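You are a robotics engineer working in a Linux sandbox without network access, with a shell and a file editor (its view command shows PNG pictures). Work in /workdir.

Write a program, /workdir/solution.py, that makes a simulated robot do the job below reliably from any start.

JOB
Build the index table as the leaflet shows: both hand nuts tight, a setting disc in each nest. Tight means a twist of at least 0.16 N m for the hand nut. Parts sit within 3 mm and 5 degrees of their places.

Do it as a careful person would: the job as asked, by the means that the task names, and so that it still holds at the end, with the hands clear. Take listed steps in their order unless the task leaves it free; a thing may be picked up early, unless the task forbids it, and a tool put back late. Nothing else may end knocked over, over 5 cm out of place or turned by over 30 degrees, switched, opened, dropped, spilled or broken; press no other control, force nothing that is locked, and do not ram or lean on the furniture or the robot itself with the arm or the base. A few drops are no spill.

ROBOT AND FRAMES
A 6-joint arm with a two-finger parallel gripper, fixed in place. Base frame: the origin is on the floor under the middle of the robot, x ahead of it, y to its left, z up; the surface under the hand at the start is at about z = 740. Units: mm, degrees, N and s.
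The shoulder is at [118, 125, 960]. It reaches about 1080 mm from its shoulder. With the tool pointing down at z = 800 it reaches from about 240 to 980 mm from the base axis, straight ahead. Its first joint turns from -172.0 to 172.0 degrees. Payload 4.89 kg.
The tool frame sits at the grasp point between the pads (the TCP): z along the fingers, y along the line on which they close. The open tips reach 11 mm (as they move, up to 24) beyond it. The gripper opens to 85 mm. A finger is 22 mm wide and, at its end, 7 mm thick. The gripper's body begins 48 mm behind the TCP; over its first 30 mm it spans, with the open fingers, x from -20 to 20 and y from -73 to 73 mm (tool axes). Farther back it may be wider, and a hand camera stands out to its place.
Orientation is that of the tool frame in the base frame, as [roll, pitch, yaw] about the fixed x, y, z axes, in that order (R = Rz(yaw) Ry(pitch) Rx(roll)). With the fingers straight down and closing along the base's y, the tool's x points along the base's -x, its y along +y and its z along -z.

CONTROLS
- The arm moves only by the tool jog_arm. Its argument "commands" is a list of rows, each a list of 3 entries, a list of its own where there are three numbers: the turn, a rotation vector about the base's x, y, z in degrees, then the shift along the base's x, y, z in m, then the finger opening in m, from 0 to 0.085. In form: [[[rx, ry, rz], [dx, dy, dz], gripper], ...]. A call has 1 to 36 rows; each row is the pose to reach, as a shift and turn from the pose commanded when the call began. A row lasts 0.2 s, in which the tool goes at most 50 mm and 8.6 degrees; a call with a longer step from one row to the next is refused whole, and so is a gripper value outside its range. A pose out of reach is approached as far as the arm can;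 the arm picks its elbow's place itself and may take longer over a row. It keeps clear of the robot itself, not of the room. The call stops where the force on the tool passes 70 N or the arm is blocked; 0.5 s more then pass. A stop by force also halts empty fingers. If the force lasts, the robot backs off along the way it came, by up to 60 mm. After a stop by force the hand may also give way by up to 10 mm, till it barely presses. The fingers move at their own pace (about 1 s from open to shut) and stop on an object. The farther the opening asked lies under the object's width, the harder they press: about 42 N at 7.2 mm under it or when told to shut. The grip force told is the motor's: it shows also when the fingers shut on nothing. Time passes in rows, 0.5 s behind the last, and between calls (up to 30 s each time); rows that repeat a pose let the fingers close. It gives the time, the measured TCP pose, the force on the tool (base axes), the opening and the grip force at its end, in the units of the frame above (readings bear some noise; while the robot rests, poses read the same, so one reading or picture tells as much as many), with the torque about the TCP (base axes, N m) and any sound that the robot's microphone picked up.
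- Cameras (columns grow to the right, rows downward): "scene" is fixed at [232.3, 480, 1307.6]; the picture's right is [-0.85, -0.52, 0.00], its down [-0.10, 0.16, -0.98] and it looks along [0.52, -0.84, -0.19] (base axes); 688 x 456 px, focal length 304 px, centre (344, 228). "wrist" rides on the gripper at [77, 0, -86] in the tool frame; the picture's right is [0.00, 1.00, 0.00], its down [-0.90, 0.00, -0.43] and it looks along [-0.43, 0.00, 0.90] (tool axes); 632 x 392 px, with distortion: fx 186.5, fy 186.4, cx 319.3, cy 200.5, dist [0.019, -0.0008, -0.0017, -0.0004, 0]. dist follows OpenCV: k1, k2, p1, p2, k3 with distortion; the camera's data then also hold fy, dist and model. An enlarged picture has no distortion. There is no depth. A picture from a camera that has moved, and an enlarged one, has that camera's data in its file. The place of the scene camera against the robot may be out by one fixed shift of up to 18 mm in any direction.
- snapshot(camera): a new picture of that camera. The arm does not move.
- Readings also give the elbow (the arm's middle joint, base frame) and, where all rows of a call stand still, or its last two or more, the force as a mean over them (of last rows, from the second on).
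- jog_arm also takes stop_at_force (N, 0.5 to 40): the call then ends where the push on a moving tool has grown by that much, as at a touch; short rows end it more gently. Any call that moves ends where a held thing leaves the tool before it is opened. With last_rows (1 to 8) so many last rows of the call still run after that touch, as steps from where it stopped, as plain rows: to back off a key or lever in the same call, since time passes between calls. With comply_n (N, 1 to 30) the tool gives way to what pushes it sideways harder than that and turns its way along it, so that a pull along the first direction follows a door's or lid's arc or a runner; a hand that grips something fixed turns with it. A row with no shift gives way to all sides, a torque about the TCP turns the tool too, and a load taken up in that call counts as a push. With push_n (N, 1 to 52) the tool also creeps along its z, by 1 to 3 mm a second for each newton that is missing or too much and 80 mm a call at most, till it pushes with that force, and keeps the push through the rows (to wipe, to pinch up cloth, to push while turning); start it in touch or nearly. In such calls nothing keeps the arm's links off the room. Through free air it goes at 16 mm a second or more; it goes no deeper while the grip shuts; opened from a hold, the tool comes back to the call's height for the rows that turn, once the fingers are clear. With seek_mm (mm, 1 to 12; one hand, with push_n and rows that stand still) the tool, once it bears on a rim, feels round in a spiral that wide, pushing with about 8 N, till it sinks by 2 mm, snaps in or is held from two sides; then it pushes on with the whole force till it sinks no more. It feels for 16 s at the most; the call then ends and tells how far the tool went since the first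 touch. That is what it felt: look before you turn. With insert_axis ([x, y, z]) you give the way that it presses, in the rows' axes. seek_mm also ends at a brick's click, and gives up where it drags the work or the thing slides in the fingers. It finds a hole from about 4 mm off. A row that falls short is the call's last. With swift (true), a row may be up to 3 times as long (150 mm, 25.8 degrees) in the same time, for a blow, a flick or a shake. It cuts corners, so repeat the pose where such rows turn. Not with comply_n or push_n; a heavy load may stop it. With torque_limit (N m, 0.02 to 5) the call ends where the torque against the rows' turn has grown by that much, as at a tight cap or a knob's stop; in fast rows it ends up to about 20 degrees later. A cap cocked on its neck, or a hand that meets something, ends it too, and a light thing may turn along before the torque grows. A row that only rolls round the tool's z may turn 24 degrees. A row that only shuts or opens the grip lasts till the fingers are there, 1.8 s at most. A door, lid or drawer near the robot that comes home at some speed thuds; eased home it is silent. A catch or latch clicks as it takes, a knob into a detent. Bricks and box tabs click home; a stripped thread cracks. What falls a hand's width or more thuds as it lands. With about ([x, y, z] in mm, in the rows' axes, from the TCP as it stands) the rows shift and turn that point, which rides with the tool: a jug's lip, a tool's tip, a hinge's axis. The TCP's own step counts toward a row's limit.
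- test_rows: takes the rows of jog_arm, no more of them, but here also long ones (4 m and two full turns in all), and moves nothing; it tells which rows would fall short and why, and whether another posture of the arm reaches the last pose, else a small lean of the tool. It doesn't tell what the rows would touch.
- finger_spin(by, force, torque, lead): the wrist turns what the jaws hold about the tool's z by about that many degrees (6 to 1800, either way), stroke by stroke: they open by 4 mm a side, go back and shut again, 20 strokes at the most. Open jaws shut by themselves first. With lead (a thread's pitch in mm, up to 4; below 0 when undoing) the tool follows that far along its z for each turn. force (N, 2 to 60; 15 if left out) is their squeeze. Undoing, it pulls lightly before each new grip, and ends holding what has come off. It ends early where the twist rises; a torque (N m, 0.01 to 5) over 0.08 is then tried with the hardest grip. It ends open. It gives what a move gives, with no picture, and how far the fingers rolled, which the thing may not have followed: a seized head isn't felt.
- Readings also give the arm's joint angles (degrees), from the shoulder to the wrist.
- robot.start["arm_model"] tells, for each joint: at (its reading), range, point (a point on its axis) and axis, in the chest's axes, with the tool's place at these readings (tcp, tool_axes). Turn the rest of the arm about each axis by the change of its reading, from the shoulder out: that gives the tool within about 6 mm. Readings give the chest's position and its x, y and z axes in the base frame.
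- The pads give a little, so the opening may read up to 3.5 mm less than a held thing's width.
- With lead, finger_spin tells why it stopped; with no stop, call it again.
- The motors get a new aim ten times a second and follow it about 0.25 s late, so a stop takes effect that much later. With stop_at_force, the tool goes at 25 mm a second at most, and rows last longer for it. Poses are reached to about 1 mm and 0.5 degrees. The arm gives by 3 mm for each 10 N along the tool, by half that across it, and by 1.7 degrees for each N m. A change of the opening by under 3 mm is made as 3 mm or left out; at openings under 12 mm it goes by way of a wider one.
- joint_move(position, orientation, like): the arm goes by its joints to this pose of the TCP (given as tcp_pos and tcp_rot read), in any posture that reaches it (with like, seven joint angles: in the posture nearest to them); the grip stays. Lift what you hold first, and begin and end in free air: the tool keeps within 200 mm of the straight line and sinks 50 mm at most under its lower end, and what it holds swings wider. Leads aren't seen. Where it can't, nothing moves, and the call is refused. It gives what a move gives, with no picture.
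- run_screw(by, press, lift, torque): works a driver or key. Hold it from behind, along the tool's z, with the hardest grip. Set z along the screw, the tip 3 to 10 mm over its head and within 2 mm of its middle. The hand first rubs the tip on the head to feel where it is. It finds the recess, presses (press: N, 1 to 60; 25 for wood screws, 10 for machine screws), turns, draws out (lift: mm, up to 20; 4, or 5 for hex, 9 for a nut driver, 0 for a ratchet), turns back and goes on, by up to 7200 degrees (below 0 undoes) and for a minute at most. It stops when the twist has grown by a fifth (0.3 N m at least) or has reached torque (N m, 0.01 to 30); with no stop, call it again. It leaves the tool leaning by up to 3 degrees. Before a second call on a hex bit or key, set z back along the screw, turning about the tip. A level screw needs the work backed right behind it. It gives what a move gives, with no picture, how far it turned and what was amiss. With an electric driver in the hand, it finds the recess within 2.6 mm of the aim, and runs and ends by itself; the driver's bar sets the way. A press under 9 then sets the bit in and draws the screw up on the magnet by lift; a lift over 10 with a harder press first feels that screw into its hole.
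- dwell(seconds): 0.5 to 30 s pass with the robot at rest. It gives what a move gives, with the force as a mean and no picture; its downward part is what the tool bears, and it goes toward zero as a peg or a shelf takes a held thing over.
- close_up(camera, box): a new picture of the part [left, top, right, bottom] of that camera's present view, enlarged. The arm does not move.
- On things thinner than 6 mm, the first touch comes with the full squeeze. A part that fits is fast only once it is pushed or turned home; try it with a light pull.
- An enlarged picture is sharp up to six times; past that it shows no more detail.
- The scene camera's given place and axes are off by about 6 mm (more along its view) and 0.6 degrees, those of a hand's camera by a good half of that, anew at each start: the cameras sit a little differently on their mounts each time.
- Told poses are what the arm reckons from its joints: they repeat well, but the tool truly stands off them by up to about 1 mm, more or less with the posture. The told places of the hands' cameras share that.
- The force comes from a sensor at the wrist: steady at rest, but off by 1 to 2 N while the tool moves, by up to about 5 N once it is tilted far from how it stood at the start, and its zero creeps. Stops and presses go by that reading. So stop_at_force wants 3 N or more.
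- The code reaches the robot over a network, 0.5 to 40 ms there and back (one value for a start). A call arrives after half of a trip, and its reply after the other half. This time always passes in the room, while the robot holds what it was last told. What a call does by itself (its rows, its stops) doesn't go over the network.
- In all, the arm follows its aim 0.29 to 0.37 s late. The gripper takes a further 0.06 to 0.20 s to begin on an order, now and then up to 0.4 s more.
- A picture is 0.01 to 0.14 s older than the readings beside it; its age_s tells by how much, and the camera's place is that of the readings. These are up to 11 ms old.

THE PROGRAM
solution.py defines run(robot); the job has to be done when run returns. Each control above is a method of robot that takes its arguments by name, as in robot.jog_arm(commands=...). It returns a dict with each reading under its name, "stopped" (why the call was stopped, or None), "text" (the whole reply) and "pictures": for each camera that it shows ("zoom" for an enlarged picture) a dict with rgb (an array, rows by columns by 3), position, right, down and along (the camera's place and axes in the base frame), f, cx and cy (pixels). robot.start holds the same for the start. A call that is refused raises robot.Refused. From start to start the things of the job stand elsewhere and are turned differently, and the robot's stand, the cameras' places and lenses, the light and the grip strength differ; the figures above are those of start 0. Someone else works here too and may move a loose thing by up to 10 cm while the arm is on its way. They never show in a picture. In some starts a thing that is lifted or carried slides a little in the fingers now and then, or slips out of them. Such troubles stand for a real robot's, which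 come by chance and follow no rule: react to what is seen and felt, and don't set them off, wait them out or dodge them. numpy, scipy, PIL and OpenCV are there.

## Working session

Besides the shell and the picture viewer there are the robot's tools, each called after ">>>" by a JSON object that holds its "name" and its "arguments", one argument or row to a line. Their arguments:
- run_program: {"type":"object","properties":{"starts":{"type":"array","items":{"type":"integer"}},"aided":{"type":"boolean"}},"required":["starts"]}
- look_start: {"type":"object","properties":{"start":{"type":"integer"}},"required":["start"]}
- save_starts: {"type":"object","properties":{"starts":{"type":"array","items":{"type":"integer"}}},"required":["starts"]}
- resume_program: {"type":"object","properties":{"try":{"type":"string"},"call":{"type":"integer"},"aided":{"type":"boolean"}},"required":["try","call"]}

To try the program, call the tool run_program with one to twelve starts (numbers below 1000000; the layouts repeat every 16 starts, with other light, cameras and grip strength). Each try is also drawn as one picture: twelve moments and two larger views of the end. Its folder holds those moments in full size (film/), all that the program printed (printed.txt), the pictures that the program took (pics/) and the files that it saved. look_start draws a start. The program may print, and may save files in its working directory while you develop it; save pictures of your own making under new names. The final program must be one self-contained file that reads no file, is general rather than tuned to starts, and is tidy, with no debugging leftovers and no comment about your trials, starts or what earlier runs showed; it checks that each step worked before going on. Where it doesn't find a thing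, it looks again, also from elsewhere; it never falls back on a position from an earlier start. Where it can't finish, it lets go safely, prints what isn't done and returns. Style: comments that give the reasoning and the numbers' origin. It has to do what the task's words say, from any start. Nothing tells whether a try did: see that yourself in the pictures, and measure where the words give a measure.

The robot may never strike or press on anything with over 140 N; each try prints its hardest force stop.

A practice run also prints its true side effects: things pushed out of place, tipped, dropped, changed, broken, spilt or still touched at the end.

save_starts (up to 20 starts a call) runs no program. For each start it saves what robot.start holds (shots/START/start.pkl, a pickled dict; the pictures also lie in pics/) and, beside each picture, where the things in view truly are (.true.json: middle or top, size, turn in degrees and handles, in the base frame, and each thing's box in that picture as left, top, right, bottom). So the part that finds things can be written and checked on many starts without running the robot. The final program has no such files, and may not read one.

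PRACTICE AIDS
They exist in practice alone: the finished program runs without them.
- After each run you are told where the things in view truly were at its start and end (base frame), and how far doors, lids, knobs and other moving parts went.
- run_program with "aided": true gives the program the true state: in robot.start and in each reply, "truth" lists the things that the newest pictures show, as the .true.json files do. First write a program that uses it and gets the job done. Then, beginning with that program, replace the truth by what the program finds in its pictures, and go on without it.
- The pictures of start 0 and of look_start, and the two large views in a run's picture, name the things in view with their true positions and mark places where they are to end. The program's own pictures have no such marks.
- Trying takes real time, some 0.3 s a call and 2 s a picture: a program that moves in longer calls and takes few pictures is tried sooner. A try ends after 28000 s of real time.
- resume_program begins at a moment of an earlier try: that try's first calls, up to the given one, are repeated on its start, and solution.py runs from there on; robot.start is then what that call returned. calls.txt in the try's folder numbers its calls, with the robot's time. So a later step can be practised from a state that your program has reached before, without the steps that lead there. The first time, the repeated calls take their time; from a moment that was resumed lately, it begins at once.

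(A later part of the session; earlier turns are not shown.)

```bash
cd /workdir && cat src/a_shapes.py src/b_vision.py
```

```text
"""Builds the index table as its leaflet shows.

The wrist camera does all the looking.  Each part is a set of 3-D edges that is fitted to enlarged
pictures; the bed plate, seen from several sides, also calibrates the camera's mount.  Parts are
lowered under a force stop, and each step is checked by depth and by a picture.

Units are mm, degrees, N and N m, in the base frame.  A thing's pose is the vector
[x, y, z of the middle of its foot, yaw, tilt about x, tilt about y].
"""
from collections import namedtuple
from dataclasses import dataclass, replace
from functools import reduce

import cv2
import numpy as np
from scipy.spatial.transform import Rotation

UP = np.array([0.0, 0.0, 1.0])
ROUGH_TABLE_Z = 740.0      # from the task; the calibration measures it


class Setback(Exception):
    """A step went wrong in a way that looking again and repeating it may put right."""


class GiveUp(Exception):
    """A step can't be done."""


# ---------------------------------------------------------------------------- geometry

def wrap(angle, period=360.0):
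    return (angle + period / 2) % period - period / 2


def heading(angle):
    a = np.radians(angle)
    return np.stack([np.cos(a), np.sin(a), 0 * a], -1)


def bearing(p):
    return np.degrees(np.arctan2(p[..., 1], p[..., 0]))


def turn(vector):
    return Rotation.from_rotvec(vector, degrees=True).as_matrix()


def turn_of(matrix):
    return Rotation.from_matrix(matrix).as_rotvec(degrees=True)


def attitude(pose):
    return turn([pose[4], pose[5], 0]) @ turn(pose[3] * UP)


def level(position, yaw=0.0):
    return np.r_[position, yaw, 0.0, 0.0]


def tilt(pose):
    return np.hypot(pose[4], pose[5])


def apart(a, b):
    """Horizontal distance."""
    return np.linalg.norm(a[..., :2] - b[..., :2], axis=-1)


def grid(reach, step):
    g = np.arange(-round(reach / step), round(reach / step) + 1) * step
    return np.stack(np.meshgrid(g, g, [0.0]), -1).reshape(-1, 3)


def fingertip(opening):
    """How far the tips lie beyond the TCP: they swing on 57 mm links, from 11 mm (open) to 24 (shut)."""
    return 11 + (np.sqrt(57.15 ** 2 - (opening / 2 - 5.3) ** 2) - 43.3) * 13 / 13.6


# ---------------------------------------------------------------------------- the parts
# Sizes were measured in enlarged pictures.  An edge is a table of rows [point, tangent].  A chamfer
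# is listed with both its edges, as the light decides which of the two shows.

def chain(points):
    step = np.diff(points, axis=0)
    return np.c_[points[:-1] + step / 2, step / np.linalg.norm(step, axis=1, keepdims=True)]


def line(a, b, z, n):
    return chain(np.c_[np.linspace(a, b, n + 1), np.full(n + 1, z)])


def arc(radius, z, n, at=(0, 0), span=(0, 360)):
    a = span[0] + (np.arange(n) + 0.5) * (span[1] - span[0]) / n
    return np.c_[radius * heading(a) + [*at, z], heading(a + 90)]


def rings(n, *radius_z, at=(0, 0)):
    return np.vstack([arc(radius, z, n, at) for radius, z in radius_z])


def copies(edge, *angles):
    return np.vstack([(edge.reshape(-1, 3) @ turn(a * UP).T).reshape(-1, 6) for a in angles])


def mirrored(edge):
    return np.vstack([edge, edge * [1, -1, 1, 1, -1, 1]])


def knob_outline(z):
    a = np.linspace(0, 360, 97)
    return chain(heading(a) * (15.67 + 1.45 * np.cos(np.radians(8 * a)))[:, None] + z * UP)


@dataclass(eq=False)
class Kind:
    name: str
    centred: list           # edges that look the same at any yaw
    solids: list            # upright cylinders (x, y, radius, bottom, top) that hide or obstruct
    turning: list = ()      # edges that tell the yaw
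    period: float = 0       # the turn after which it looks the same; 0 for a round part
    count: int = 1
    width: float = 0        # what the gripper reads on it
    tips: float = 0         # height of the fingertips over its foot in the grip
    blob: tuple = (0, 0)    # range of the largest circle within its outline
    face: object = None     # a ring on which its colour is read
    colour: tuple = ()      # ranges of blueness, greenness and brightness against the table's
    slack: float = 0.3      # how far a true edge may lie from these
    on_side: "Kind" = None  # how it looks after a fall, if it can come to rest like that
    reverse: "Kind" = None  # how it looks with top and underside swapped, if they differ
    turned: "Kind" = None   # for a fallen part: what a quarter turn in the hand makes of it

    def __post_init__(self):
        self.edges = np.vstack([*self.centred, *self.turning])
        self.n_centred = sum(len(e) for e in self.centred)
        self.radius = np.linalg.norm(self.edges[:, :2], axis=1).max()
        self.height = self.edges[:, 2].max()
        self.cloud = np.vstack([arc(r, top, int(r) + 4, (x, y))[:, :3] for x, y, radius, _, top in self.solids
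                                for r in np.arange(radius, 0, -8)])


def bush(name, height, tips, width, colour):
    return Kind(name, [rings(40, (12.5, height), (13, height - 0.5)), rings(30, (7.15, height), (6.3, height - 0.85))],
                [(0, 0, 13, 0, height - 0.5)], width=width, tips=tips, blob=(9, 19), face=arc(10, height, 40), colour=colour)


PALE = ((-0.17, -0.04), (-0.04, 0.03), (0.8, 9))
BRASS = ((-0.7, -0.135), (-0.03, 0.25), (0.6, 9))
CORNERS = (45, 135, 225, 315)
PEG_CIRCLE = 52.0
STAR_POST = np.array([-55.0, 0.0, 97.0])      # the tips of the posts; the bed's x points to its stripe
DRIVER_POST = np.array([50.0, 0.0, 92.0])
STRIPE_X = 115.5
BED_TOP = 16.0
BED_SIZE = np.array([150, 75, BED_TOP])       # from the middle of its foot

TALL_BUSH = bush("tall bush", 16, 7, 25.7, ((-0.24, -0.07), (0.01, 0.09), (1.0, 9)))
SHORT_BUSH = bush("short bush", 10, 3, 24.7, ((-0.7, -0.17), (-0.12, 0.005), (0.3, 9)))
DRIVER = Kind("driver wheel", [arc(6.1, 39, 30)],
              [(0, 0, 17, 0, 32), (0, 0, 14, 32, 39), (0, 0, 61, 0, 15), (55, 0, 27, 0, 5), (74, 0, 3, 5, 15)],
              [arc(61.05, 15, 70, span=(48, 312)), mirrored(line((48, 39.3), (77, 10.3), 5, 14)),
               arc(3.45, 15, 16, (74.25, 0))],
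              period=360, width=33.6, tips=18, blob=(54, 72), face=arc(24, 15, 40), colour=((-1, -0.15), (-1, -0.09), (0.3, 9)))
STAR = Kind("star wheel", [arc(6.1, 31, 30)], [(0, 0, 17, 0, 24), (0, 0, 14, 24, 31), (0, 0, 74, 0, 8)],
            [copies(arc(61.8, 8, 20, (105, 0), (143, 217)), 0, 90, 180, 270),
             copies(mirrored(line((32, 4.3), (72, 4.3), 8, 10)), *CORNERS)],
            period=90, width=33.1, tips=11, blob=(22, 52), face=arc(22, 8, 40), colour=((-0.15, 0.15), (0.09, 2), (0.2, 9)))
PULLEY = Kind("toothed pulley", [rings(40, (20.05, 20), (6.3, 20))], [(0, 0, 20, 0, 20)],
              width=40.1, tips=6, blob=(16, 25), face=arc(13, 20, 40), colour=PALE)
NUT = Kind("hand nut", [arc(4.25, 21, 30)], [(0, 0, 17, 0, 21)], [knob_outline(21)], period=45, count=2,
           width=31.9, tips=9, blob=(9, 21), face=arc(9, 21, 40), colour=((-0.15, 0.02), (-0.06, 0.03), (0, 1.3)))
DIAL = Kind("dial plate", [arc(82.1, 8, 70), rings(20, (17.3, 26), (18, 25.3), (6.4, 25.3), (7.1, 26))],
            [(0, 0, 18, 8, 25.5), (0, 0, 82, 0, 8), *[(*PEG_CIRCLE * heading(a)[:2], 7, 8, 15) for a in CORNERS]],
            [copies(rings(16, (6.8, 16), (8, 14.8), at=(PEG_CIRCLE, 0)), *CORNERS)],
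            period=90, width=35.3, tips=11, blob=(70, 92), face=arc(70, 8, 40), colour=PALE)
NEST = Kind("disc nest", [arc(28.6, 16, 80), rings(30, (25.4, 15.2), (26.2, 16), (8.3, 11.4), (9, 12))],
            [(0, 0, 28.5, 0, 11.5)], count=4, width=56.4, tips=3.5, blob=(24, 35), face=arc(16, 12, 40), colour=PALE)
DISC = Kind("setting disc", [rings(60, (24.05, 12), (25, 11)), rings(20, *[(r, 12) for r in (21.05, 20.45, 18.05, 17.45)])],
            [(0, 0, 25, 0, 11.5)], count=4, width=49.7, tips=5.5, blob=(21, 32), face=arc(12, 12, 40),
            colour=BRASS)
PARTS = (TALL_BUSH, SHORT_BUSH, DRIVER, STAR, PULLEY, NUT, DIAL, NEST, DISC)


def add_falls(kind, rims, **underside):
    """On its side a part has its top towards +x and shows the upper halves of its rims.  One with an
    underside of its own can also lie upside down."""
    r = max(kind.width / 2, np.abs(rims[:, 0]).max())
    edges = (rims.reshape(-1, 3) @ turn([0, 90, 0]).T).reshape(-1, 6) + [-kind.height / 2, 0, r, 0, 0, 0]
    kind.on_side = replace(kind, centred=[], turning=[edges[edges[:, 2] > r]], solids=[(0, 0, r, 0, r)],
                           period=360 if underside else 180, face=arc(2, 2 * r, 6), turned=kind)
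    if underside:
        kind.reverse = replace(kind, **underside, reverse=kind, turned=kind.on_side)


add_falls(TALL_BUSH, rings(60, (12.9, 0.3), (12.9, 15.7)))
add_falls(SHORT_BUSH, rings(60, (12.9, 0.3), (12.9, 9.7)))
add_falls(DISC, rings(60, (24.8, 0.5), (24.8, 11.5)))
add_falls(NEST, rings(60, (28.2, 0.4), (28.5, 16)), centred=[arc(28.2, 16, 40), arc(8.3, 16, 60)], face=arc(16, 16, 40),
          solids=[(0, 0, 28.2, 0, 15.5)])
add_falls(PULLEY, np.vstack([rings(60, (20, 0), (20, 20)), arc(6.3, 20, 24)]),
          centred=[rings(40, (20.05, 20), (6.3, 11.5))], face=arc(18, 20, 40), solids=[(0, 0, 20, 0, 11.5)])
add_falls(NUT, rings(60, (9.3, 0), (15.7, 9), (15.7, 21)),
          centred=[rings(30, (4.2, 21), (9.3, 21))], turning=[knob_outline(12)], face=arc(12, 12, 40),
          solids=[(0, 0, 17, 0, 12), (0, 0, 9, 12, 21)])
# A nut lies on its lobes at any roll, so its rims are only roughly known; its brass boss tells it instead.
NUT.on_side = NUT.reverse.turned = replace(NUT.on_side, slack=0.9, face=arc(2, 25, 6, (-7.5, 0)), colour=BRASS)

BED = Kind("bed plate", [],
           [(post[0], 0, radius, BED_TOP, post[2] - drop) for post in (STAR_POST, DRIVER_POST)
            for radius, drop in ((6, 14), (2.4, 0))],
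           [line((105, -70), (105, 70), 16.3, 30), line((126, -70), (126, 70), 16.3, 30),
            mirrored(line((-140, 75), (140, 75), 14.5, 40)), copies(line((150, -68), (150, 68), 14.5, 20), 0, 180),
            arc(3.1, STAR_POST[2], 24, STAR_POST[:2]), arc(3.1, DRIVER_POST[2], 24, DRIVER_POST[:2])], period=360)
BED.cloud = np.vstack([BED.cloud, [p + BED_TOP * UP for p in grid(150, 7.5) if abs(p[1]) <= 75]])


@dataclass(eq=False)
class Thing:
    kind: Kind
    pose: np.ndarray

    def at(self, points):
        """Points of the thing's own frame in the base frame."""
        return points @ attitude(self.pose).T + self.pose[:3]

    def edges(self, rows=slice(None)):
        edges = self.kind.edges[rows]
        return self.at(edges[:, :3]), edges[:, 3:] @ attitude(self.pose).T

    def solids(self):
        return [(*self.at(np.array([x, y, top]))[:2], radius, bottom + self.pose[2], top + self.pose[2])
                for x, y, radius, bottom, top in self.kind.solids]


# ---------------------------------------------------------------------------- pictures

def sample(image, uv):
    """The image's values at any array of pixel positions (cv2.remap wants them in short rows)."""
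    flat = uv.reshape(-1, 2).astype(np.float32)
    rows = np.pad(flat, ((0, 1024 - len(flat) % 1024), (0, 0))).reshape(-1, 1024, 2)
    values = cv2.remap(image, rows, None, cv2.INTER_LINEAR).reshape(-1, *image.shape[2:])
    return values[:len(flat)].reshape(uv.shape[:-1] + image.shape[2:])


def tint(rgb):
    """Blueness, greenness and brightness; the first two hardly depend on the exposure."""
    r, g, b = np.moveaxis(np.float32(rgb), -1, 0)
    total = r + g + b + 20
    return np.stack([(b - r) / total, (2 * g - r - b) / total, total], -1)


class View:
    """A wrist picture with the place of the camera and of the fingers."""

    def __init__(self, picture, tcp, tool, opening, mount):
        self.rgb = picture["rgb"]
        self.tcp, self.tool, self.opening = tcp, tool, opening
        self.told_eye = np.array(picture["position"], float)
        self.told_axes = Rotation.from_matrix([picture[k] for k in ("right", "down", "along")]).as_matrix()
        self.focal = np.array([picture["f"], picture.get("fy", picture["f"])])
        self.centre = np.array([picture["cx"], picture["cy"]])
        self.distortion = picture.get("dist")
        # The root lifts the contrast of dark parts against their shadows.
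        self.image = cv2.GaussianBlur(np.sqrt(np.float32(self.rgb) * 255), (0, 0), 1.0)
        self.fields = {}
        self.remount(mount)

    def remount(self, mount):
        """Corrects the told place of the camera: a shift and a turn in its own axes, and a tilt of the
        whole hand about the base's x and y, which the joints' readings miss by up to half a degree."""
        droop = turn([*mount[6:], 0])
        self.eye = self.tcp + droop @ (self.told_eye + mount[:3] @ self.told_axes - self.tcp)
        self.axes = turn(mount[3:6]) @ self.told_axes @ droop.T

    def project(self, points):
        c = (points - self.eye) @ self.axes.T
        xy = c[..., :2] / np.maximum(c[..., 2:], 1e-3)
        if self.distortion is not None:
            k1, k2, p1, p2, _ = self.distortion
            r2 = np.minimum((xy ** 2).sum(-1, keepdims=True), 9)
            xy = xy * (1 + k1 * r2 + k2 * r2 ** 2 + 2 * (xy @ [p2, p1])[..., None]) + r2 * [p2, p1]
        return xy * self.focal + self.centre

    def scale(self, points):
        """Pixels per mm."""
        return self.focal[0] / np.maximum((points - self.eye) @ self.axes[2], 10)

    def normals(self, points, tangents):
        t = self.project(points + 0.1 * tangents) - self.project(points)
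        return t[:, ::-1] * [1, -1] / (np.linalg.norm(t, axis=1, keepdims=True) + 1e-9)

    def sees(self, points, solids=()):
        """Which points lie in the picture, hidden neither by one of the solids nor by the gripper."""
        uv = self.project(points)
        seen = ((uv > 3) & (uv < np.array(self.rgb.shape[1::-1]) - 4)).all(-1)
        ray = self.eye - points
        for x, y, radius, bottom, top in solids:
            enter, leave = (np.clip((z - points[..., 2]) / ray[..., 2], 0, 1) for z in (bottom, top - 0.5))
            off, flat = points[..., :2] - [x, y], ray[..., :2]
            nearest = np.clip(-(off * flat).sum(-1) / ((flat ** 2).sum(-1) + 1e-9), enter, leave)
            seen &= (leave <= enter) | (np.linalg.norm(off + nearest[..., None] * flat, axis=-1) > radius + 0.5)
        # The fingers fill the slab |x| < 11 of the tool frame and thicken towards the palm.
        eye, ray = (self.eye - self.tcp) @ self.tool, -ray @ self.tool
        for x in (13, 6, 0, -6, -13):
            t = (x - eye[0]) / np.minimum(ray[..., 0], -1e-6)
            outside = np.abs(eye[1] + t * ray[..., 1]) - self.opening / 2
            behind = fingertip(self.opening) + 2 - eye[2] - t * ray[..., 2]
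            seen &= ~((t < 1) & (behind > 0) & ((behind > 55) | ((outside > -1.5) & (outside < 12 + behind))))
        return seen

    def field(self, blur):
        """Edge directions as doubled angles, so that dark-on-light and light-on-dark count alike.
        Their length levels off at 1, so that a faint edge counts nearly as much as a strong one."""
        blur = round(max(blur, 1.0), 1)
        if blur not in self.fields:
            image = cv2.GaussianBlur(self.image, (0, 0), blur / 2)
            gx, gy = cv2.Sobel(image, -1, 1, 0) / 8, cv2.Sobel(image, -1, 0, 1) / 8
            xx, yy, xy = (gx * gx).sum(2), (gy * gy).sum(2), (gx * gy).sum(2)
            faint = 25 / (3 + blur)      # the slope of a step of some 30 grey levels
            field = np.dstack([xx - yy, 2 * xy]) / (xx + yy + faint ** 2)[..., None]
            self.fields[blur] = cv2.GaussianBlur(field, (0, 0), blur / 2)
        return self.fields[blur]

    def match(self, points, tangents, shifts, step, solids):
        """How well the edges lie on those of the picture, for each of the shifts."""
        seen = self.sees(points, solids)
        nx, ny = self.normals(points, tangents)[seen].T
        field = self.field(step * self.scale(points.mean(0)))
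        scores = [(sample(field, self.project(points[seen] + some[:, None])) * np.c_[nx * nx - ny * ny, 2 * nx * ny])
                  .sum((1, 2)) for some in np.array_split(shifts, len(shifts) // 4000 + 1)]
        return np.concatenate(scores) / max(seen.sum(), len(points) / 3)

    def edges_near(self, points, tangents, window):
        """For each point the picture's edge within about `window` mm: its place, normal and weight (0 to 1)."""
        uv, normal = self.project(points), self.normals(points, tangents)
        width = max(window * self.scale(points.mean(0)), 1.5)
        along = np.arange(-np.ceil(2 * width) - 2, np.ceil(2 * width) + 3) / 2
        profile = sample(self.image, uv[:, None] + along[:, None] * normal[:, None])
        slope = np.linalg.norm(profile[:, 2:] - profile[:, :-2], axis=2)
        before, middle, after, along = slope[:, :-2], slope[:, 1:-1], slope[:, 2:], along[2:-2]
        peak = (middle >= before) & (middle > after)
        best = np.arange(len(uv)), (peak * middle * np.exp(-(along / width) ** 2)).argmax(1)
        a, b, c = before[best], middle[best], after[best]
        offset = along[best[1]] + np.clip((a - c) / np.minimum(a - 2 * b + c, -1e-6) / 4, -0.5, 0.5)
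        return uv + offset[:, None] * normal, normal, peak[best] * b ** 2 / (b ** 2 + 25)

    def table_tint(self, blueness=None):
        """The table's tint, which tells the camera's colour cast and exposure, or None if it isn't in view.
        Unless its blueness is known, it is taken to be the bluest large area."""
        t = tint(cv2.blur(self.rgb, (5, 5))).reshape(-1, 3)
        t = t[(t[:, 2] > np.percentile(t[:, 2], 10)) & (np.abs(t[:, 1]) < 0.08)]
        if blueness is None:
            blueness = np.percentile(t[:, 0], 93)
        t = t[np.abs(t[:, 0] - blueness) < 0.03]       # the floor is at least 0.05 less blue, even in shadow
        return np.median(t, 0) if len(t) > 4000 else None


def peaks(scores, shifts, n, gap):
    """The indices of the n best scores whose shifts lie at least `gap` apart."""
    scores = scores.copy()
    for _ in range(n):
        yield scores.argmax()
        scores[np.linalg.norm(shifts - shifts[scores.argmax()], axis=1) < gap] = -np.inf


def search(view, kind, pose, reach, step, yaws=None, solids=()):
    """The best pose on a grid of shifts and turns around the given one."""
    spots = [np.zeros(3)]
    if kind.n_centred and reach > 3 * step:
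        shifts = grid(reach, step)
        scores = view.match(*Thing(kind, pose).edges(slice(kind.n_centred)), shifts, step, solids)
        spots, reach = shifts[list(peaks(scores, shifts, 3, 5))], 2 * step
    loyalty = 0.004 * (yaws is not None)      # where the edges that tell the yaw are hidden, the given one stays
    if not kind.period:
        yaws = [0]
    elif yaws is None:
        yaws = np.arange(0, kind.period, np.degrees(2 * step / kind.radius))
    shifts, found = grid(reach, step), []
    for spot in spots:
        for yaw in yaws:
            thing = Thing(kind, pose + level(spot, yaw))
            scores = view.match(*thing.edges(), shifts, step, [*solids, *thing.solids()])
            found.append((scores.max() - loyalty * abs(yaw), thing.pose + level(shifts[scores.argmax()])))
    return max(found, key=lambda f: f[0])[1]


def fit(views, kind, pose, spread, windows, solids=()):
    """Draws the edges onto the pictures' by robust least squares, in shrinking windows (mm).

    `spread` tells how far each entry of the pose may plausibly move (0 holds it).  Entries past the
    sixth are the camera's mount.  Returns them and the share of the edges that was found."""
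    spread = np.array(spread, float)
    free, x = np.flatnonzero(spread), np.array(pose, float)

    def misses(x):
        if len(x) > 6:
            for view in views:
                view.remount(x[6:])
        points = Thing(kind, x).edges()[0]
        return np.concatenate([((view.project(points[seen]) - uv) * normal).sum(1) / view.scale(points[seen])
                               for view, seen, uv, normal, _ in found])

    for window in np.maximum(windows, kind.slack):
        thing = Thing(kind, x)
        points, tangents = thing.edges()
        visible = [(view, view.sees(points, [*solids, *thing.solids()])) for view in views]
        found = [(view, seen, *view.edges_near(points[seen], tangents[seen], window))
                 for view, seen in visible if seen.sum() >= 10]
        if not found:
            return x, 0.0
        strength, miss = np.concatenate([f[4] for f in found]), misses(x)
        slope = np.stack([(misses(x + 0.01 * np.eye(len(x))[k]) - miss) / 0.01 for k in free], 1)
        change = np.zeros(len(free))
        for _ in range(6):
            weight = strength / (1 + ((miss + slope @ change) * 3 / window) ** 2) ** 2 / 0.5 ** 2
            change = np.linalg.solve(slope.T @ (slope * weight[:, None]) + np.diag(spread[free] ** -2),
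                                     -slope.T @ (weight * miss) - (x - pose)[free] / spread[free] ** 2)
        x[free] += change
        miss = misses(x)
    close = np.abs(miss) < max(kind.slack, 0.8 / views[0].scale(x[:3]))
    return x, (strength * close).sum() / max(len(miss), len(points) / 3)


def locate(view, kind, pose, reach, yaws=None, solids=()):
    """Finds a thing near a pose, keeping its height and tilt.  Returns its pose and the share of edges found."""
    pixel = 1 / view.scale(pose[:3])
    spread = [5, 5, 0, 5 * bool(kind.period), 0, 0]
    pose = search(view, kind, pose, reach, max(1.2, pixel), yaws, solids)
    if kind.period:
        pose, _ = fit([view], kind, pose, spread, (2, 1.2), solids)
    # A second, fine search keeps the fit from settling on the wrong edge of a chamfer.
    pose = search(view, kind, pose, 1.5, max(0.25, pixel / 2), [0], solids)
    return fit([view], kind, pose, spread, (0.5, 0.35, 0.35), solids)


def refine(views, kind, pose, solids=()):
    """Fits a thing's height and tilt as well."""
    return fit(views, kind, pose, [5, 5, 5, 5 * bool(kind.period), 5, 5], (0.8, 0.5, 0.35, 0.35), solids)


def colour_miss(view, thing, table_tint, shifts=np.zeros(3)):
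    """How far the thing's colour lies outside that of its kind (0 within), for each of the shifts."""
    ring = thing.at(thing.kind.face[:, :3])
    seen = view.sees(ring, thing.solids())
    if not seen.any():
        return 1.0
    rgb = np.median(sample(view.rgb, view.project(ring[seen] + shifts[..., None, :])), -2)
    colour, (low, high) = against(tint(rgb), table_tint), np.transpose(thing.kind.colour)
    return np.abs(colour - np.clip(colour, low, high)) @ [1, 1, 0.1]


def against(tints, table_tint):
    return (tints - table_tint * [1, 1, 0]) / [1, 1, table_tint[2]]


# The table is mapped on square cells that cover the arm's whole reach.
CELL = 2.5
_AXIS = np.arange(-1200, 1200, CELL, dtype=np.float32)
CELLS = np.stack(np.meshgrid(_AXIS, _AXIS, [np.float32(0)], indexing="ij"), -1)[:, :, 0]


def cell_of(points):
    index = np.clip(np.rint((points[..., :2] - _AXIS[0]) / CELL).astype(int), 0, len(_AXIS) - 1)
    return index[..., 0], index[..., 1]


def depth_within(mask):
    return np.minimum(cv2.distanceTransform(np.uint8(mask), cv2.DIST_L2, 5), 400) * CELL


class Plan:
    """A picture redrawn as seen from straight above, true for things at height z."""

    def __init__(self, view, z, blueness):
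        points = CELLS + np.float32([0, 0, z])
        self.seen = cv2.dilate(np.uint8(view.sees(points[::8, ::8])), np.ones((3, 3))).repeat(8, 0).repeat(8, 1) > 0
        self.seen[self.seen] = view.sees(points[self.seen])
        self.table_tint = view.table_tint(blueness)
        self.tints = np.zeros(points.shape, np.float32)
        if self.table_tint is not None:
            rgb = sample(cv2.GaussianBlur(view.rgb, (0, 0), 0.7), view.project(points[self.seen]))
            self.tints[self.seen] = against(tint(rgb), self.table_tint)
        # Grey things are about 0.11 less blue than the table.  Small blue patches are bores or highlights.
        blue, green, bright = np.moveaxis(self.tints, -1, 0)
        bare = (blue > -0.06) & (np.abs(green) < 0.07) & (bright > 0.5)
        _, labels, stats, _ = cv2.connectedComponentsWithStats(np.uint8(bare), connectivity=4)
        self.bare = bare & (stats[:, 4] * CELL ** 2 > 3000)[labels]

    def blobs(self):
        """Middle and radius of the largest circles that fit into whatever covers the table."""
        depth = depth_within(~self.bare)
        smooth = cv2.GaussianBlur(depth, (0, 0), 0.7)
        tops = (smooth == cv2.dilate(smooth, np.ones((9, 9)))) & (depth > 8) & (depth < 100) & self.seen
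        blobs = []
        for radius, middle in sorted(zip(depth[tops], CELLS[tops].astype(float)), key=lambda b: -b[0]):
            if all(apart(middle, other) > size for other, size in blobs):
                blobs.append((middle, radius))
        return blobs

    def stripes(self):
        """Middle and direction across of orange bars of about 21 x 150 mm.  Glare pales the orange."""
        for blueness in (-0.14, -0.18, -0.26):
            _, labels, stats, _ = cv2.connectedComponentsWithStats(
                np.uint8((self.tints[..., 0] < blueness) & (self.tints[..., 2] > 0.7)))
            for k in np.flatnonzero(np.abs(stats[:, 4] * CELL ** 2 - 3500) < 1500):
                middle, size, angle = cv2.minAreaRect(CELLS[labels == k][:, :2].copy())
                if min(size) < 32 and 130 < max(size) < 170:
                    yield np.r_[middle, 0], angle + 90 * (size[0] > size[1])
```

```bash
cd /workdir && cat src/c_arm.py src/d_bench.py
```

```text
# ---------------------------------------------------------------------------- the arm

SHOULDER = np.array([60.0, 0.0, 960.0])      # where the first two joints' axes meet


class Hand(namedtuple("Hand", "tcp yaw lean")):
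    """A pose of the tool with its closing line level.  `yaw` points from the TCP to the camera's side;
    at `lean` 0 the fingers point down, and a positive lean swings them towards that side."""

    @property
    def axes(self):
        x = heading(self.yaw)
        return np.c_[x, np.cross(x, UP), -UP] @ turn([0, self.lean, 0])

    def moved(self, shift=0.0, yaw=0.0):
        return Hand(self.tcp + shift, self.yaw + yaw, self.lean)

    def wrist(self):
        """The first joint's angle, the forearm's end and the way from there to the tool's axis.
        The lengths are the arm model's."""
        axes = self.axes
        point = self.tcp - 242 * axes[:, 2]
        swing = bearing(point - SHOULDER) - np.degrees(np.arcsin(134 / max(134, apart(point, SHOULDER))))
        outward = np.cross(axes[:, 2], heading(swing + 90))
        return swing, point - 100 * outward / np.linalg.norm(outward), outward

    def posture(self):
        """First joint, distance from shoulder to wrist, and last joint."""
        swing, wrist, outward = self.wrist()
        arm = wrist - SHOULDER
        return swing, np.hypot(arm @ heading(swing), arm[2]), bearing(outward @ self.axes * [-1, 1, 1])

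    def reachable(self):
        """Upper arm and forearm make 817 mm, the last joint ends at 175 degrees, and with the first one
        past -115 the arm meets the robot's body."""
        swing, stretch, twist = self.posture()
        return 300 < stretch < 806 and abs(twist) < 168 and swing > -114

    def within_reach(self):
        swing, stretch, _ = self.posture()
        return self.moved(-heading(swing) * max(0, stretch - 810))

    def turn_to(self, goal):
        """The turn in yaw to the goal that doesn't take the last joint past its ends."""
        (swing0, _, twist0), (swing1, _, twist1) = self.posture(), goal.posture()
        rough = wrap(swing1 - swing0) - (twist1 - twist0)
        return rough + wrap(goal.yaw - self.yaw - rough)

    def balls(self, opening):
        """Balls (middles, radii) that cover fingers, links, body, camera and wrist."""
        side, end = opening / 2, fingertip(opening)
        half = [(x, side + 4, end - back, 5) for x in (-6, 6) for back in (5, 14)]
        half += [(0, side + 8, end - 30, 12), (0, side + 10, end - 48, 16), (0, side / 2 + 30, -55, 22)]
        balls = np.array([*half, *np.multiply(half, [1, -1, 1, 1]), (75, 0, -100, 32), (-45, 0, -97, 25),
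                          (0, 0, -90, 40), (0, 0, -150, 45), (0, 0, -230, 60)])
        return np.vstack([self.tcp + balls[:, :3] @ self.axes.T, self.wrist()[1]]), np.r_[balls[:, 3], 55]


def facing(position, twist, lean=0.0):
    """The hand at a position with its last joint at about `twist`; 0 has the camera towards the robot."""
    return Hand(position, Hand(position, 0.0, 0.0).posture()[0] + 180 - twist, lean)


class Arm:
    """Absolute poses on top of jog_arm, whose rows count from the pose last commanded."""

    def __init__(self, robot):
        self.robot, self.reading = robot, robot.start
        self.opening = 85.0          # as commanded
        self.holding = None          # the width of what has to stay between the fingers
        self.aim, self.aim_axes = self.tcp, self.axes
        self.mount = np.zeros(8)
        self.wide = self.view(robot.start["pictures"]["wrist"])

    @property
    def tcp(self):
        return np.array(self.reading["tcp_pos"], float)

    @property
    def axes(self):
        return Rotation.from_euler("xyz", self.reading["tcp_rot"], degrees=True).as_matrix()

    @property
    def hand(self):
        axes = self.aim_axes
        return Hand(self.aim, bearing(axes[:, 1]) + 90, np.degrees(np.arcsin(axes[2, 0])))

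    @property
    def width(self):
        return self.reading["gripper_width"]

    @property
    def force(self):
        return np.array(self.reading["contact_force"], float)

    def send(self, hands, **options):
        """One call.  Returns whether it ran to its end."""
        rows = [[turn_of(h.axes @ self.aim_axes.T).tolist(), ((h.tcp - self.aim) / 1000).tolist(), self.opening / 1000]
                for h in hands]
        try:
            self.reading = self.robot.jog_arm(commands=rows, **options)
        except self.robot.Refused as refusal:
            raise Setback(f"a move was refused: {refusal}") from refusal
        last = hands[-1]
        off, turned = self.tcp - last.tcp, turn_of(self.axes @ last.axes.T)
        giving = "push_n" in options or "comply_n" in options
        stopped = bool(self.reading["stopped"]) or (np.linalg.norm(off) > 10 and not giving)       # or it fell short
        # The commanded pose isn't told.  Each landing scatters round it by about 0.4 mm, so the
        # readings only nudge its estimate, unless the call ended somewhere else.
        wandered = stopped or "comply_n" in options or "seek_mm" in options
        trust = 1.0 if wandered or np.linalg.norm(off) > 2.5 or np.linalg.norm(turned) > 2 else 0.35
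        self.aim, self.aim_axes = last.tcp + trust * off, turn(trust * turned) @ last.axes
        if "push_n" in options and not stopped:       # the arm gives by 0.3 mm for each newton
            self.aim = np.r_[(self.aim if wandered else last.tcp)[:2], self.tcp[2] - 0.3 * self.force[2]]
        if self.holding and self.width < self.holding - 6:
            self.holding = None
            raise Setback("the part left the fingers")
        return not stopped

    def follow(self, hands, step=42.0, turn_step=7.8, rest=1, **options):
        """Passes through poses whose yaws count on from the present one.  Returns False at a stop."""
        rows, last = [], self.hand
        for hand in hands:
            change = np.hypot(hand.yaw - last.yaw, hand.lean - last.lean)
            n = int(max(np.linalg.norm(hand.tcp - last.tcp) / step, change / turn_step)) + 1
            rows += [Hand(*(a + (b - a) * k / n for a, b in zip(last, hand))) for k in range(1, n + 1)]
            last = hand
        rows += rows[-1:] * rest
        while rows:
            # A call's turns are kept under half a turn, where a rotation vector flips.
            n = next((k for k, row in enumerate(rows[:36]) if abs(row.yaw - rows[0].yaw) > 150), 36)
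            if not self.send(rows[:n], **options):
                return False
            rows = rows[n:]
        return True

    def move(self, goal, **options):
        """Goes straight to a pose."""
        return self.follow([goal._replace(yaw=self.hand.yaw + self.hand.turn_to(goal))], **options)

    def roll(self, angle, step, **options):
        """Turns on the spot, for which a row may be up to 24 degrees.  Returns False at a stop."""
        calls = int(abs(angle) // 140) + 1
        return all(self.follow([self.hand.moved(yaw=angle / calls)], turn_step=step, rest=0, **options) for _ in range(calls))

    def feel(self, goal, force, **options):
        """Goes straight to a pose, slowly, until the push has grown by `force`.  Returns whether it got there."""
        return self.move(goal, step=4.5, rest=0, stop_at_force=force, **options)

    def set_opening(self, opening):
        self.opening, self.holding = min(opening, 85.0), None
        self.send([self.hand])

    def view(self, picture):
        return View(picture, self.tcp, self.axes, self.width, self.mount)

    def enlarge(self, box):
        return self.view(self.robot.close_up(camera="wrist", box=[float(b) for b in box])["pictures"]["zoom"])

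    def look_at(self, middle, radius):
        """An enlarged picture of a ball.  The camera rides on the tool, so the first picture tells where it lies."""
        wide = self.wide
        point = wide.tcp + wide.tool @ self.axes.T @ (middle - self.tcp)
        size = np.array(wide.rgb.shape[1::-1])
        half = np.minimum(max(33, radius * wide.scale(point)) * size / size[1], size / 2)     # six times at most
        centre = np.clip(wide.project(point), half, size - half)
        return self.enlarge([*centre - half, *centre + half])


# ---------------------------------------------------------------------------- what lies where

FOUND = 0.4      # share of a thing's edges that a close picture shows at the least; a wrong place gives under 0.3
SURE = 0.6       # a share that clutter doesn't reach by chance


class Bench:
    """Finds the things on the table and moves the hand among them."""

    def __init__(self, arm):
        self.arm = arm
        self.table = ROUGH_TABLE_Z
        self.blueness = arm.wide.table_tint()[0]            # the hand starts over the table
        self.bed = None
        self.loose, self.built = [], []
        self.bare = self.plan(arm.wide, 0).bare             # where the table has been seen
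        self.room = np.full(CELLS.shape[:2], 1000.0)        # distance to unknown things such as the leaflet
        self.refuted = []                                   # sightings that a close look didn't bear out
        self.strays = []                                    # where small things lie that fit no upright part

    def plan(self, view, height):
        return Plan(view, self.table + height, self.blueness)

    def things(self, but=None):
        return [t for t in (self.bed, *self.built, *self.loose) if t and t is not but]

    def solids(self, but=None):
        return [s for t in self.things(but) for s in t.solids()]

    def cloud(self, but=None):
        return np.vstack([np.zeros((0, 3)), *[t.at(t.kind.cloud) for t in self.things(but)]])

    def missing(self, kind):
        return sum(t.kind.name == kind.name for t in self.things()) < kind.count

    def possible(self, thing):
        """Whether a sighting keeps out of the table and the known things, whose edges can mimic a part."""
        points = thing.edges()[0] - thing.kind.height / 2 * UP
        inside = [(apart(points, np.array([x, y])) < radius - 2) & (bottom + 1 < points[:, 2]) & (points[:, 2] < top - 1)
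                  for x, y, radius, bottom, top in self.solids()]
        inside.append((np.abs((points - self.bed.pose[:3]) @ attitude(self.bed.pose)) < BED_SIZE - 2).all(1))
        return thing.pose[2] > self.table - 5 and np.any(inside, 0).mean() < 0.25

    def floating(self, thing):
        cloud = self.cloud()
        support = cloud[apart(cloud, thing.pose) < thing.kind.radius + 5, 2].max(initial=self.table)
        return thing.pose[2] > support + 8 + thing.kind.radius * np.sin(np.radians(tilt(thing.pose)))

    def doubted(self, thing):
        return any(t.kind is thing.kind and np.linalg.norm((t.pose - thing.pose)[:3]) < 10 for t in self.refuted)

    def assembly(self):
        """The bed with all that is built on it, as one thing."""
        bed, axes = self.bed.pose, attitude(self.bed.pose)
        parts = [Thing(t.kind, level((t.pose[:3] - bed[:3]) @ axes, t.pose[3] - bed[3])) for t in (self.bed, *self.built)]
        solids = [s for t in parts for s in t.solids()]
        return Thing(Kind("assembly", [], solids, [np.hstack(t.edges()) for t in parts], period=360), bed)

    def move_bed(self, pose):
        old = Thing(BED, self.bed.pose.copy())
        self.bed.pose[[0, 1, 3]] = pose[[0, 1, 3]]
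        for thing in self.built:
            place = self.bed.at((thing.pose[:3] - old.pose[:3]) @ attitude(old.pose))
            thing.pose = level(place, thing.pose[3] + pose[3] - old.pose[3])

    # ---- looking round

    def overview(self, attempt=0):
        """Pictures of the whole table from above.  Each attempt takes them from other places."""
        arm, views = self.arm, []
        height, radius = ((450, 720), (380, 620), (380, 790))[attempt % 3]
        arm.opening = 85.0
        self.rise()
        left = list(np.arange(-86, 155, 22) + 7 * (attempt % 3))      # bearings; further right is the robot's body
        while True:
            # Each picture shows where the table goes on.  The hand stays over it, as the room is unknown.
            spread = bearing(CELLS[self.bare & (np.linalg.norm(CELLS, axis=2) < 1100)])
            low, high = np.percentile(spread, [0.3, 99.7]) if len(spread) > 1000 else bearing(arm.tcp) + np.array([-12, 12])
            wanted = [b for b in left if low < b < high]
            if not wanted:
                return views
            b = min(wanted, key=lambda b: abs(b - bearing(arm.tcp)))
            left.remove(b)
            # The picture's long side runs outward, across the table's whole depth.
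            spot = radius * heading(b) + (self.table + height) * UP
            self.travel(Hand(spot + 50 * heading(b - 90), b - 90, 0.0).within_reach(), floor=330)
            views.append(arm.enlarge([130, 0, 510, 235]))       # the part of the view above the fingers
            self.bare |= self.plan(views[-1], 0).bare

    def find_bed(self, views):
        """The bed's pose, found by its orange stripe, or None."""
        kind, found = self.assembly().kind if self.bed else BED, []
        for view in views:
            for middle, across in self.plan(view, BED_TOP).stripes():
                for yaw in (across, across + 180):
                    pose = level(middle - STRIPE_X * heading(yaw) + self.table * UP, yaw)
                    pose = search(view, kind, pose, 6, 2, (-2, -1, 0, 1, 2))
                    found.append(fit([view], kind, pose, [10, 10, 10, 3, 0, 0], (5, 3, 2, 2)))
        pose, share = max(found, key=lambda f: f[1], default=(None, 0))
        return np.r_[pose[:2], self.table, pose[3:]] if share > 0.6 else None

    def calibrate(self, overviews):
        """The camera sits up to 10 mm off its told place.  Views of the bed from all sides tell how; the
        leaning ones tell the camera's height on the tool from the table's."""
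        arm, views = self.arm, []
        for twist, height, lean in ((-150, 170, 0), (-90, 200, 22), (-30, 220, 0), (30, 170, 0), (90, 200, 22), (150, 220, 0)):
            hand = facing(self.bed.pose[:3] + height * UP, twist, lean)
            self.travel(hand.moved(-(30 - lean) * heading(hand.yaw)).within_reach(), floor=140)
            views.append(arm.look_at(self.bed.at(BED_TOP * UP), 150))
        views += [view for view in overviews if view.sees(self.bed.edges()[0]).mean() > 0.7]
        x, share = fit(views, BED, np.r_[self.bed.pose, arm.mount], [20, 20, 10, 5, 0, 0, 6, 6, 8, 1, 1, 1, 0.5, 0.5],
                       (10, 8, 6, 4, 3, 2, 1.2, 0.8, 0.8))
        if share > 0.65:
            self.bed.pose, arm.mount, self.table = x[:6], x[6:], x[2]
        return share > 0.65

    def take_stock(self, views):
        """Lists the loose parts that the pictures show."""
        sightings, self.loose, self.bare = [], [], np.zeros_like(self.bare)
        for view in views:
            view.remount(self.arm.mount)
            plan = self.plan(view, 8)
            self.bare |= plan.bare
            for middle, radius in plan.blobs():
                for kind in PARTS:
                    if kind.blob[0] < radius < kind.blob[1]:
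                        pose, share = locate(view, kind, level(middle + self.table * UP), 8 + kind.radius / 6)
                        thing = Thing(kind, pose)
                        # Print on the leaflet or on a carton has no bare table round it.
                        around = plan.bare[cell_of(thing.at(arc(kind.radius + 20, 0, 36)[:, :3]))].mean()
                        sightings.append((share - 8 * colour_miss(view, thing, plan.table_tint) - max(0, 0.35 - around), thing))
        # What several pictures agree on comes first.
        sightings = [(score, thing) for score, thing in sightings if score > (SURE if self.doubted(thing) else 0.33)]
        votes = [sum(s for s, t in sightings if t.kind is thing.kind and apart(t.pose, thing.pose) < 8) + score
                 for score, thing in sightings]
        for k in np.argsort(votes)[::-1]:
            thing = sightings[k][1]
            if self.missing(thing.kind) and all(apart(t.pose, thing.pose) > 22 for t in self.loose + self.built):
                self.loose.append(thing)
        self.map_table()

    def map_table(self):
        """Whatever covers the table and isn't a known thing is an obstacle if it is large, else a stray."""
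        known, table = np.zeros((2, *self.bare.shape), np.uint8)
        known[cell_of(self.cloud())] = 1
        known = cv2.dilate(known, np.ones((11, 11))) > 0      # with their sides and shadows
        # Only the largest area counts, as a patch of the floor can look like the table.
        _, labels, stats, _ = cv2.connectedComponentsWithStats(np.uint8(self.bare | known))
        cv2.fillConvexPoly(table, cv2.convexHull(cv2.findNonZero(np.uint8(labels == 1 + stats[1:, 4].argmax()))), 1)
        self.bare = (self.bare | known) & (table > 0)
        covered = np.uint8(table & ~self.bare)
        unknown = covered & cv2.dilate(cv2.erode(covered, np.ones((21, 21))), np.ones((41, 41)))     # over 50 mm wide
        self.room = depth_within(unknown == 0) - depth_within(unknown)
        small = cv2.morphologyEx(covered - unknown, cv2.MORPH_OPEN, np.ones((3, 3)))
        _, labels, stats, _ = cv2.connectedComponentsWithStats(small)
        spots = [CELLS[labels == k].mean(0) for k in np.flatnonzero(np.abs(stats[:, 4] * CELL ** 2 - 2100) < 2000)]
        self.strays = [spot for spot in spots if self.bare[cell_of(spot + arc(45, 0, 36)[:, :3])].mean() > 0.6]

    def upright_guesses(self, views, kind, middle, seat):
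        """The places at any height, and one over the seat, where a part's round edges show in all views."""
        heights = np.arange(0, 100, 3)[:, None] * UP
        edges = Thing(kind, level(middle)).edges(slice(kind.n_centred))
        for shifts, n in (((grid(140, 2.5) + heights[:, None]).reshape(-1, 3), 10),
                          (heights + np.r_[seat[:2] - middle[:2], 0], 1)):
            scores = sum(view.match(*edges, shifts, 2.5, ()) for view in views)
            for thing in self.things():
                if thing.kind is kind:
                    scores[np.linalg.norm(middle + shifts - thing.pose[:3], axis=1) < 9] = -9
            for k in peaks(scores, shifts, n, 10):
                for way_up in filter(None, (kind, kind.reverse)):
                    yield way_up, search(views[1], way_up, level(middle + shifts[k]), 2.4, 1.2)

    def fallen_guesses(self, views, kind, middle, table_tint):
        """The best places of a part on its side, resting on whatever is under it, and all directions at a stray."""
        relief, cloud = np.zeros(CELLS.shape[:2], np.float32), self.cloud()
        np.maximum.at(relief, cell_of(cloud), cloud[:, 2] - self.table)
        shifts, yaws = grid(140, 2.5), np.arange(0, kind.period, 12)
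        shifts[:, 2] = cv2.dilate(relief, np.ones((3, 3)))[cell_of(middle + shifts)]
        # Two arcs are easily mimicked by other things' edges, so the colour counts here already.
        scores = np.array([sum(view.match(*thing.edges(), shifts, 2.5, ()) for view in views)
                           - 8 * reduce(np.minimum, [colour_miss(view, thing, table_tint, shifts) for view in views])
                           for thing in (Thing(kind, level(middle, yaw)) for yaw in yaws)])
        for k in peaks(scores.max(0), shifts, 12, 10):
            yield kind, level(middle + shifts[k], yaws[scores[:, k].argmax()])
        for stray in self.strays:
            near = apart(middle + shifts, stray) < 16
            if near.any():
                for yaw, k in zip(yaws, scores[:, near].argmax(1)):
                    yield kind, level(middle + shifts[near][k], yaw)

    def leaning_guesses(self, views, middle):
        """A nut can also come to rest on the rims of its boss and its knob, tilted by 49 degrees."""
        for stray in self.strays:
            if apart(stray, middle) < 100:
                for way in heading(np.arange(0, 360, 20)):
                    pose = np.r_[stray[:2], self.table + 7, 0, 49 * way[:2]]
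                    yield NUT, search(max(views, key=lambda v: (v.eye - middle) @ np.cross(way, UP)), NUT, pose, 20, 1.2)

    def identify(self, views, kind, middle, seat, table_tint):
        """The best score and sighting of a part in pictures from several sides."""
        guesses = list(self.upright_guesses(views, kind, middle, seat))
        if kind.on_side:
            guesses += self.fallen_guesses(views, kind.on_side, middle, table_tint)
        if kind is NUT:
            guesses += self.leaning_guesses(views, middle)
        found, solids = [(0, None)], self.solids()
        for way_up, guess in guesses:
            for slant in (0, 15):
                spread = [5, 5, 5, 5 * bool(way_up.period), slant, slant]
                pose, share = fit(views, way_up, guess, spread, (3, 3, 2, 2, 1.2, 0.8, 0.5, 0.35, 0.35), solids)
                thing = Thing(way_up, pose)
                # A slant or the plain underside lets the edges settle on wrong ones, so these have to fit clearly better.
                score = share - 0.12 * bool(slant) - 0.15 * (way_up is kind.reverse)
                score -= 0.2 * (self.doubted(thing) or self.floating(thing))
                if self.possible(thing):
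                    found.append((score - 8 * min(colour_miss(view, thing, table_tint) for view in views), thing))
        return max(found, key=lambda f: f[0])

    def hunt(self, kind, places, seat, least):
        """Looks from three sides for a part that has fallen: it may lie any way up and on other things."""
        arm, best = self.arm, (least, None)
        for k, place in enumerate(places):
            if best[0] > SURE or any(apart(place, other) < 40 for other in places[:k]):
                continue
            middle, views = np.r_[place[:2], self.table], []
            for twist in (-100, 0, 100):
                hand = facing(middle + 190 * UP, twist)
                self.travel(self.vantage(hand.moved(-15 * heading(hand.yaw))), floor=140)
                views.append(arm.look_at(middle + 40 * UP, 140))
            table_tint = arm.enlarge([130, 0, 510, 235]).table_tint(self.blueness)
            best = max(best, self.identify(views, kind, middle, seat, table_tint), key=lambda f: f[0])
        if best[1]:
            best[1].pose[2] = max(best[1].pose[2], self.table)
            self.loose.append(best[1])
            self.map_table()

    def begin(self):
        """Finds the bed and all parts; one that isn't found would be an unknown obstacle, too."""
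        views, calibrated = [], False
        for attempt in range(3):
            try:
                views += self.overview(attempt)
                if not calibrated:
                    pose = self.find_bed(views)
                    self.bed = None if pose is None else Thing(BED, pose)
                    calibrated = self.bed and self.calibrate(views)
            except Setback as setback:
                print(f"looking round: {setback}")
            if calibrated:
                self.take_stock(views)
                if not any(map(self.missing, PARTS)):
                    break
        if not calibrated:
            raise GiveUp("the bed plate wasn't found")

    def look_again(self, kind, last_seen, seat):
        """Looks round afresh, until all parts of a kind are accounted for."""
        for attempt in range(3):
            views = self.overview(attempt)
            pose = self.find_bed(views)
            if pose is not None and (apart(pose, self.bed.pose) > 3 or abs(wrap(pose[3] - self.bed.pose[3])) > 2):
                self.move_bed(pose)
            self.take_stock(views)
            if self.missing(kind):
                # A part close against the bed doesn't show as a stray, so later rounds take in its ends and sides.
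                near = [[last_seen, seat], *([self.bed.at(way * side) for way in (1, -1)]
                                             for side in np.array([[150, 0, 0], [0, 90, 0]]))][attempt]
                places = sorted([*near, *self.strays], key=lambda p: apart(p, last_seen))[:5]
                self.hunt(kind, places, seat, FOUND + 0.04 * (2 - attempt))      # clutter reaches 0.45 now and then
            if not self.missing(kind):
                return

    def free_spot(self, thing, space):
        """The nearest bare spot where a part can be gripped from straight above, with `space` round it if it can be."""
        taken = ~cv2.morphologyEx(np.uint8(self.bare), cv2.MORPH_CLOSE, np.ones((5, 5))).astype(bool)
        taken[cell_of(self.cloud(but=thing))] = True
        margin = np.minimum(depth_within(~taken), self.room - 30) - thing.kind.radius
        # Upright, the hand reaches 900 mm from the first joint with room to hover.
        usable = (margin > 10) & (np.abs(apart(CELLS, SHOULDER) - 665) < 215)
        if not usable.any():
            raise GiveUp(f"no free spot for the {thing.kind.name}")
        cost = apart(CELLS, thing.pose) + 10 * np.maximum(0, space - margin)
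        return CELLS[usable][cost[usable].argmin()] + self.table * UP

    # ---- moving about

    def leeway(self, middles, radii):
        """How far some balls keep from the unknown things, whose height isn't known either."""
        return (self.room[cell_of(middles)] - radii).min()

    def clearances(self, hand, opening, cloud):
        """How far the hand keeps from the unknown things and from the known ones."""
        middles, radii = hand.balls(opening)
        cloud = cloud[apart(cloud, hand.tcp) < 320]
        above = np.maximum(0, middles[:, None, 2] - cloud[:, 2])
        gaps = np.hypot(apart(middles[:, None], cloud), above).min(1, initial=1000) - radii
        return self.leeway(middles, radii), gaps.min()

    def vantage(self, hand):
        """A pose to look from, drawn towards the robot as far as its reach and the unknown things demand."""
        for _ in range(12):
            if hand.reachable() and self.leeway(*hand.balls(85)) > 10:
                break
            hand = hand.moved(-15 * heading(bearing(hand.tcp)))
        return hand.within_reach()

    def rise(self):
        """Straight up till the fingers are above all parts."""
        hand = self.arm.hand
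        if hand.tcp[2] < self.table + 170:
            self.arm.move(hand.moved((self.table + 170 - hand.tcp[2]) * UP).within_reach(), rest=0)

    def travel(self, goal, grip=None, floor=55.0):
        """Goes to a pose round the unknown things and just over the known ones, at least `floor` over the table."""
        start, opening = self.arm.hand, self.arm.width if grip else max(self.arm.width, self.arm.opening)
        total = start.turn_to(goal)
        inward = -heading(bearing(start.tcp + goal.tcp))

        def route(detour):
            n = int(max((apart(start.tcp, goal.tcp) + 2 * detour) / 20, np.hypot(total, goal.lean - start.lean) / 7.6)) + 1
            return [Hand(start.tcp + t * (goal.tcp - start.tcp) + 4 * t * (1 - t) * detour * inward,
                         start.yaw + t * total, start.lean + t * (goal.lean - start.lean)) for t in np.linspace(0, 1, n + 1)]

        def outline(hand):
            """Middles, radii and lowest heights of all that moves."""
            middles, radii = hand.balls(opening)
            lows = middles[:, 2] - radii
            if not grip:
                return middles, radii, lows
            foot = grip.foot(hand)
            return np.vstack([middles, foot]), np.r_[radii, grip.thing.kind.radius], np.r_[lows, foot[2]]

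        def cost(detour):
            gaps = [self.leeway(*outline(hand)[:2]) for hand in route(detour)]
            return detour + 30 * max(0, min(20, gaps[0], gaps[-1]) - min(gaps))

        hands = route(min((0, 40, 80, 130, 200), key=cost))
        cloud, heights = self.cloud(but=grip and grip.thing), []
        for hand in hands:
            middles, radii, lows = outline(hand)
            near = cloud[apart(cloud, hand.tcp) < 320]
            under = np.where(apart(middles[:, None], near) < radii[:, None] + 25, near[:, 2] + 12, 0)
            heights.append(hand.tcp[2] + (under.max(1, initial=self.table + floor) - lows).max())
        heights[0], heights[-1] = max(heights[0], start.tcp[2]), max(heights[-1], goal.tcp[2])
        # Ramps of 30 mm a stage, since the arm cuts corners.  It doesn't dip between two high stretches.
        stage = np.arange(len(hands))
        heights = (np.array(heights) - 30 * np.abs(stage[:, None] - stage)).max(1)
        heights = np.minimum(np.maximum.accumulate(heights), np.maximum.accumulate(heights[::-1])[::-1])
        hands = [h.moved((z - h.tcp[2]) * UP).within_reach() for h, z in zip(hands, heights)]
        if abs(total) < 3.8 * len(hands) and not grip:
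            hands = hands[:-1:2] + hands[-1:]
        if not self.arm.follow([*hands, goal._replace(yaw=start.yaw + total)], rest=2):
            raise Setback("the arm was stopped on its way")
        if np.linalg.norm(self.arm.force) > 12:
            raise Setback("the hand met something on its way")
```

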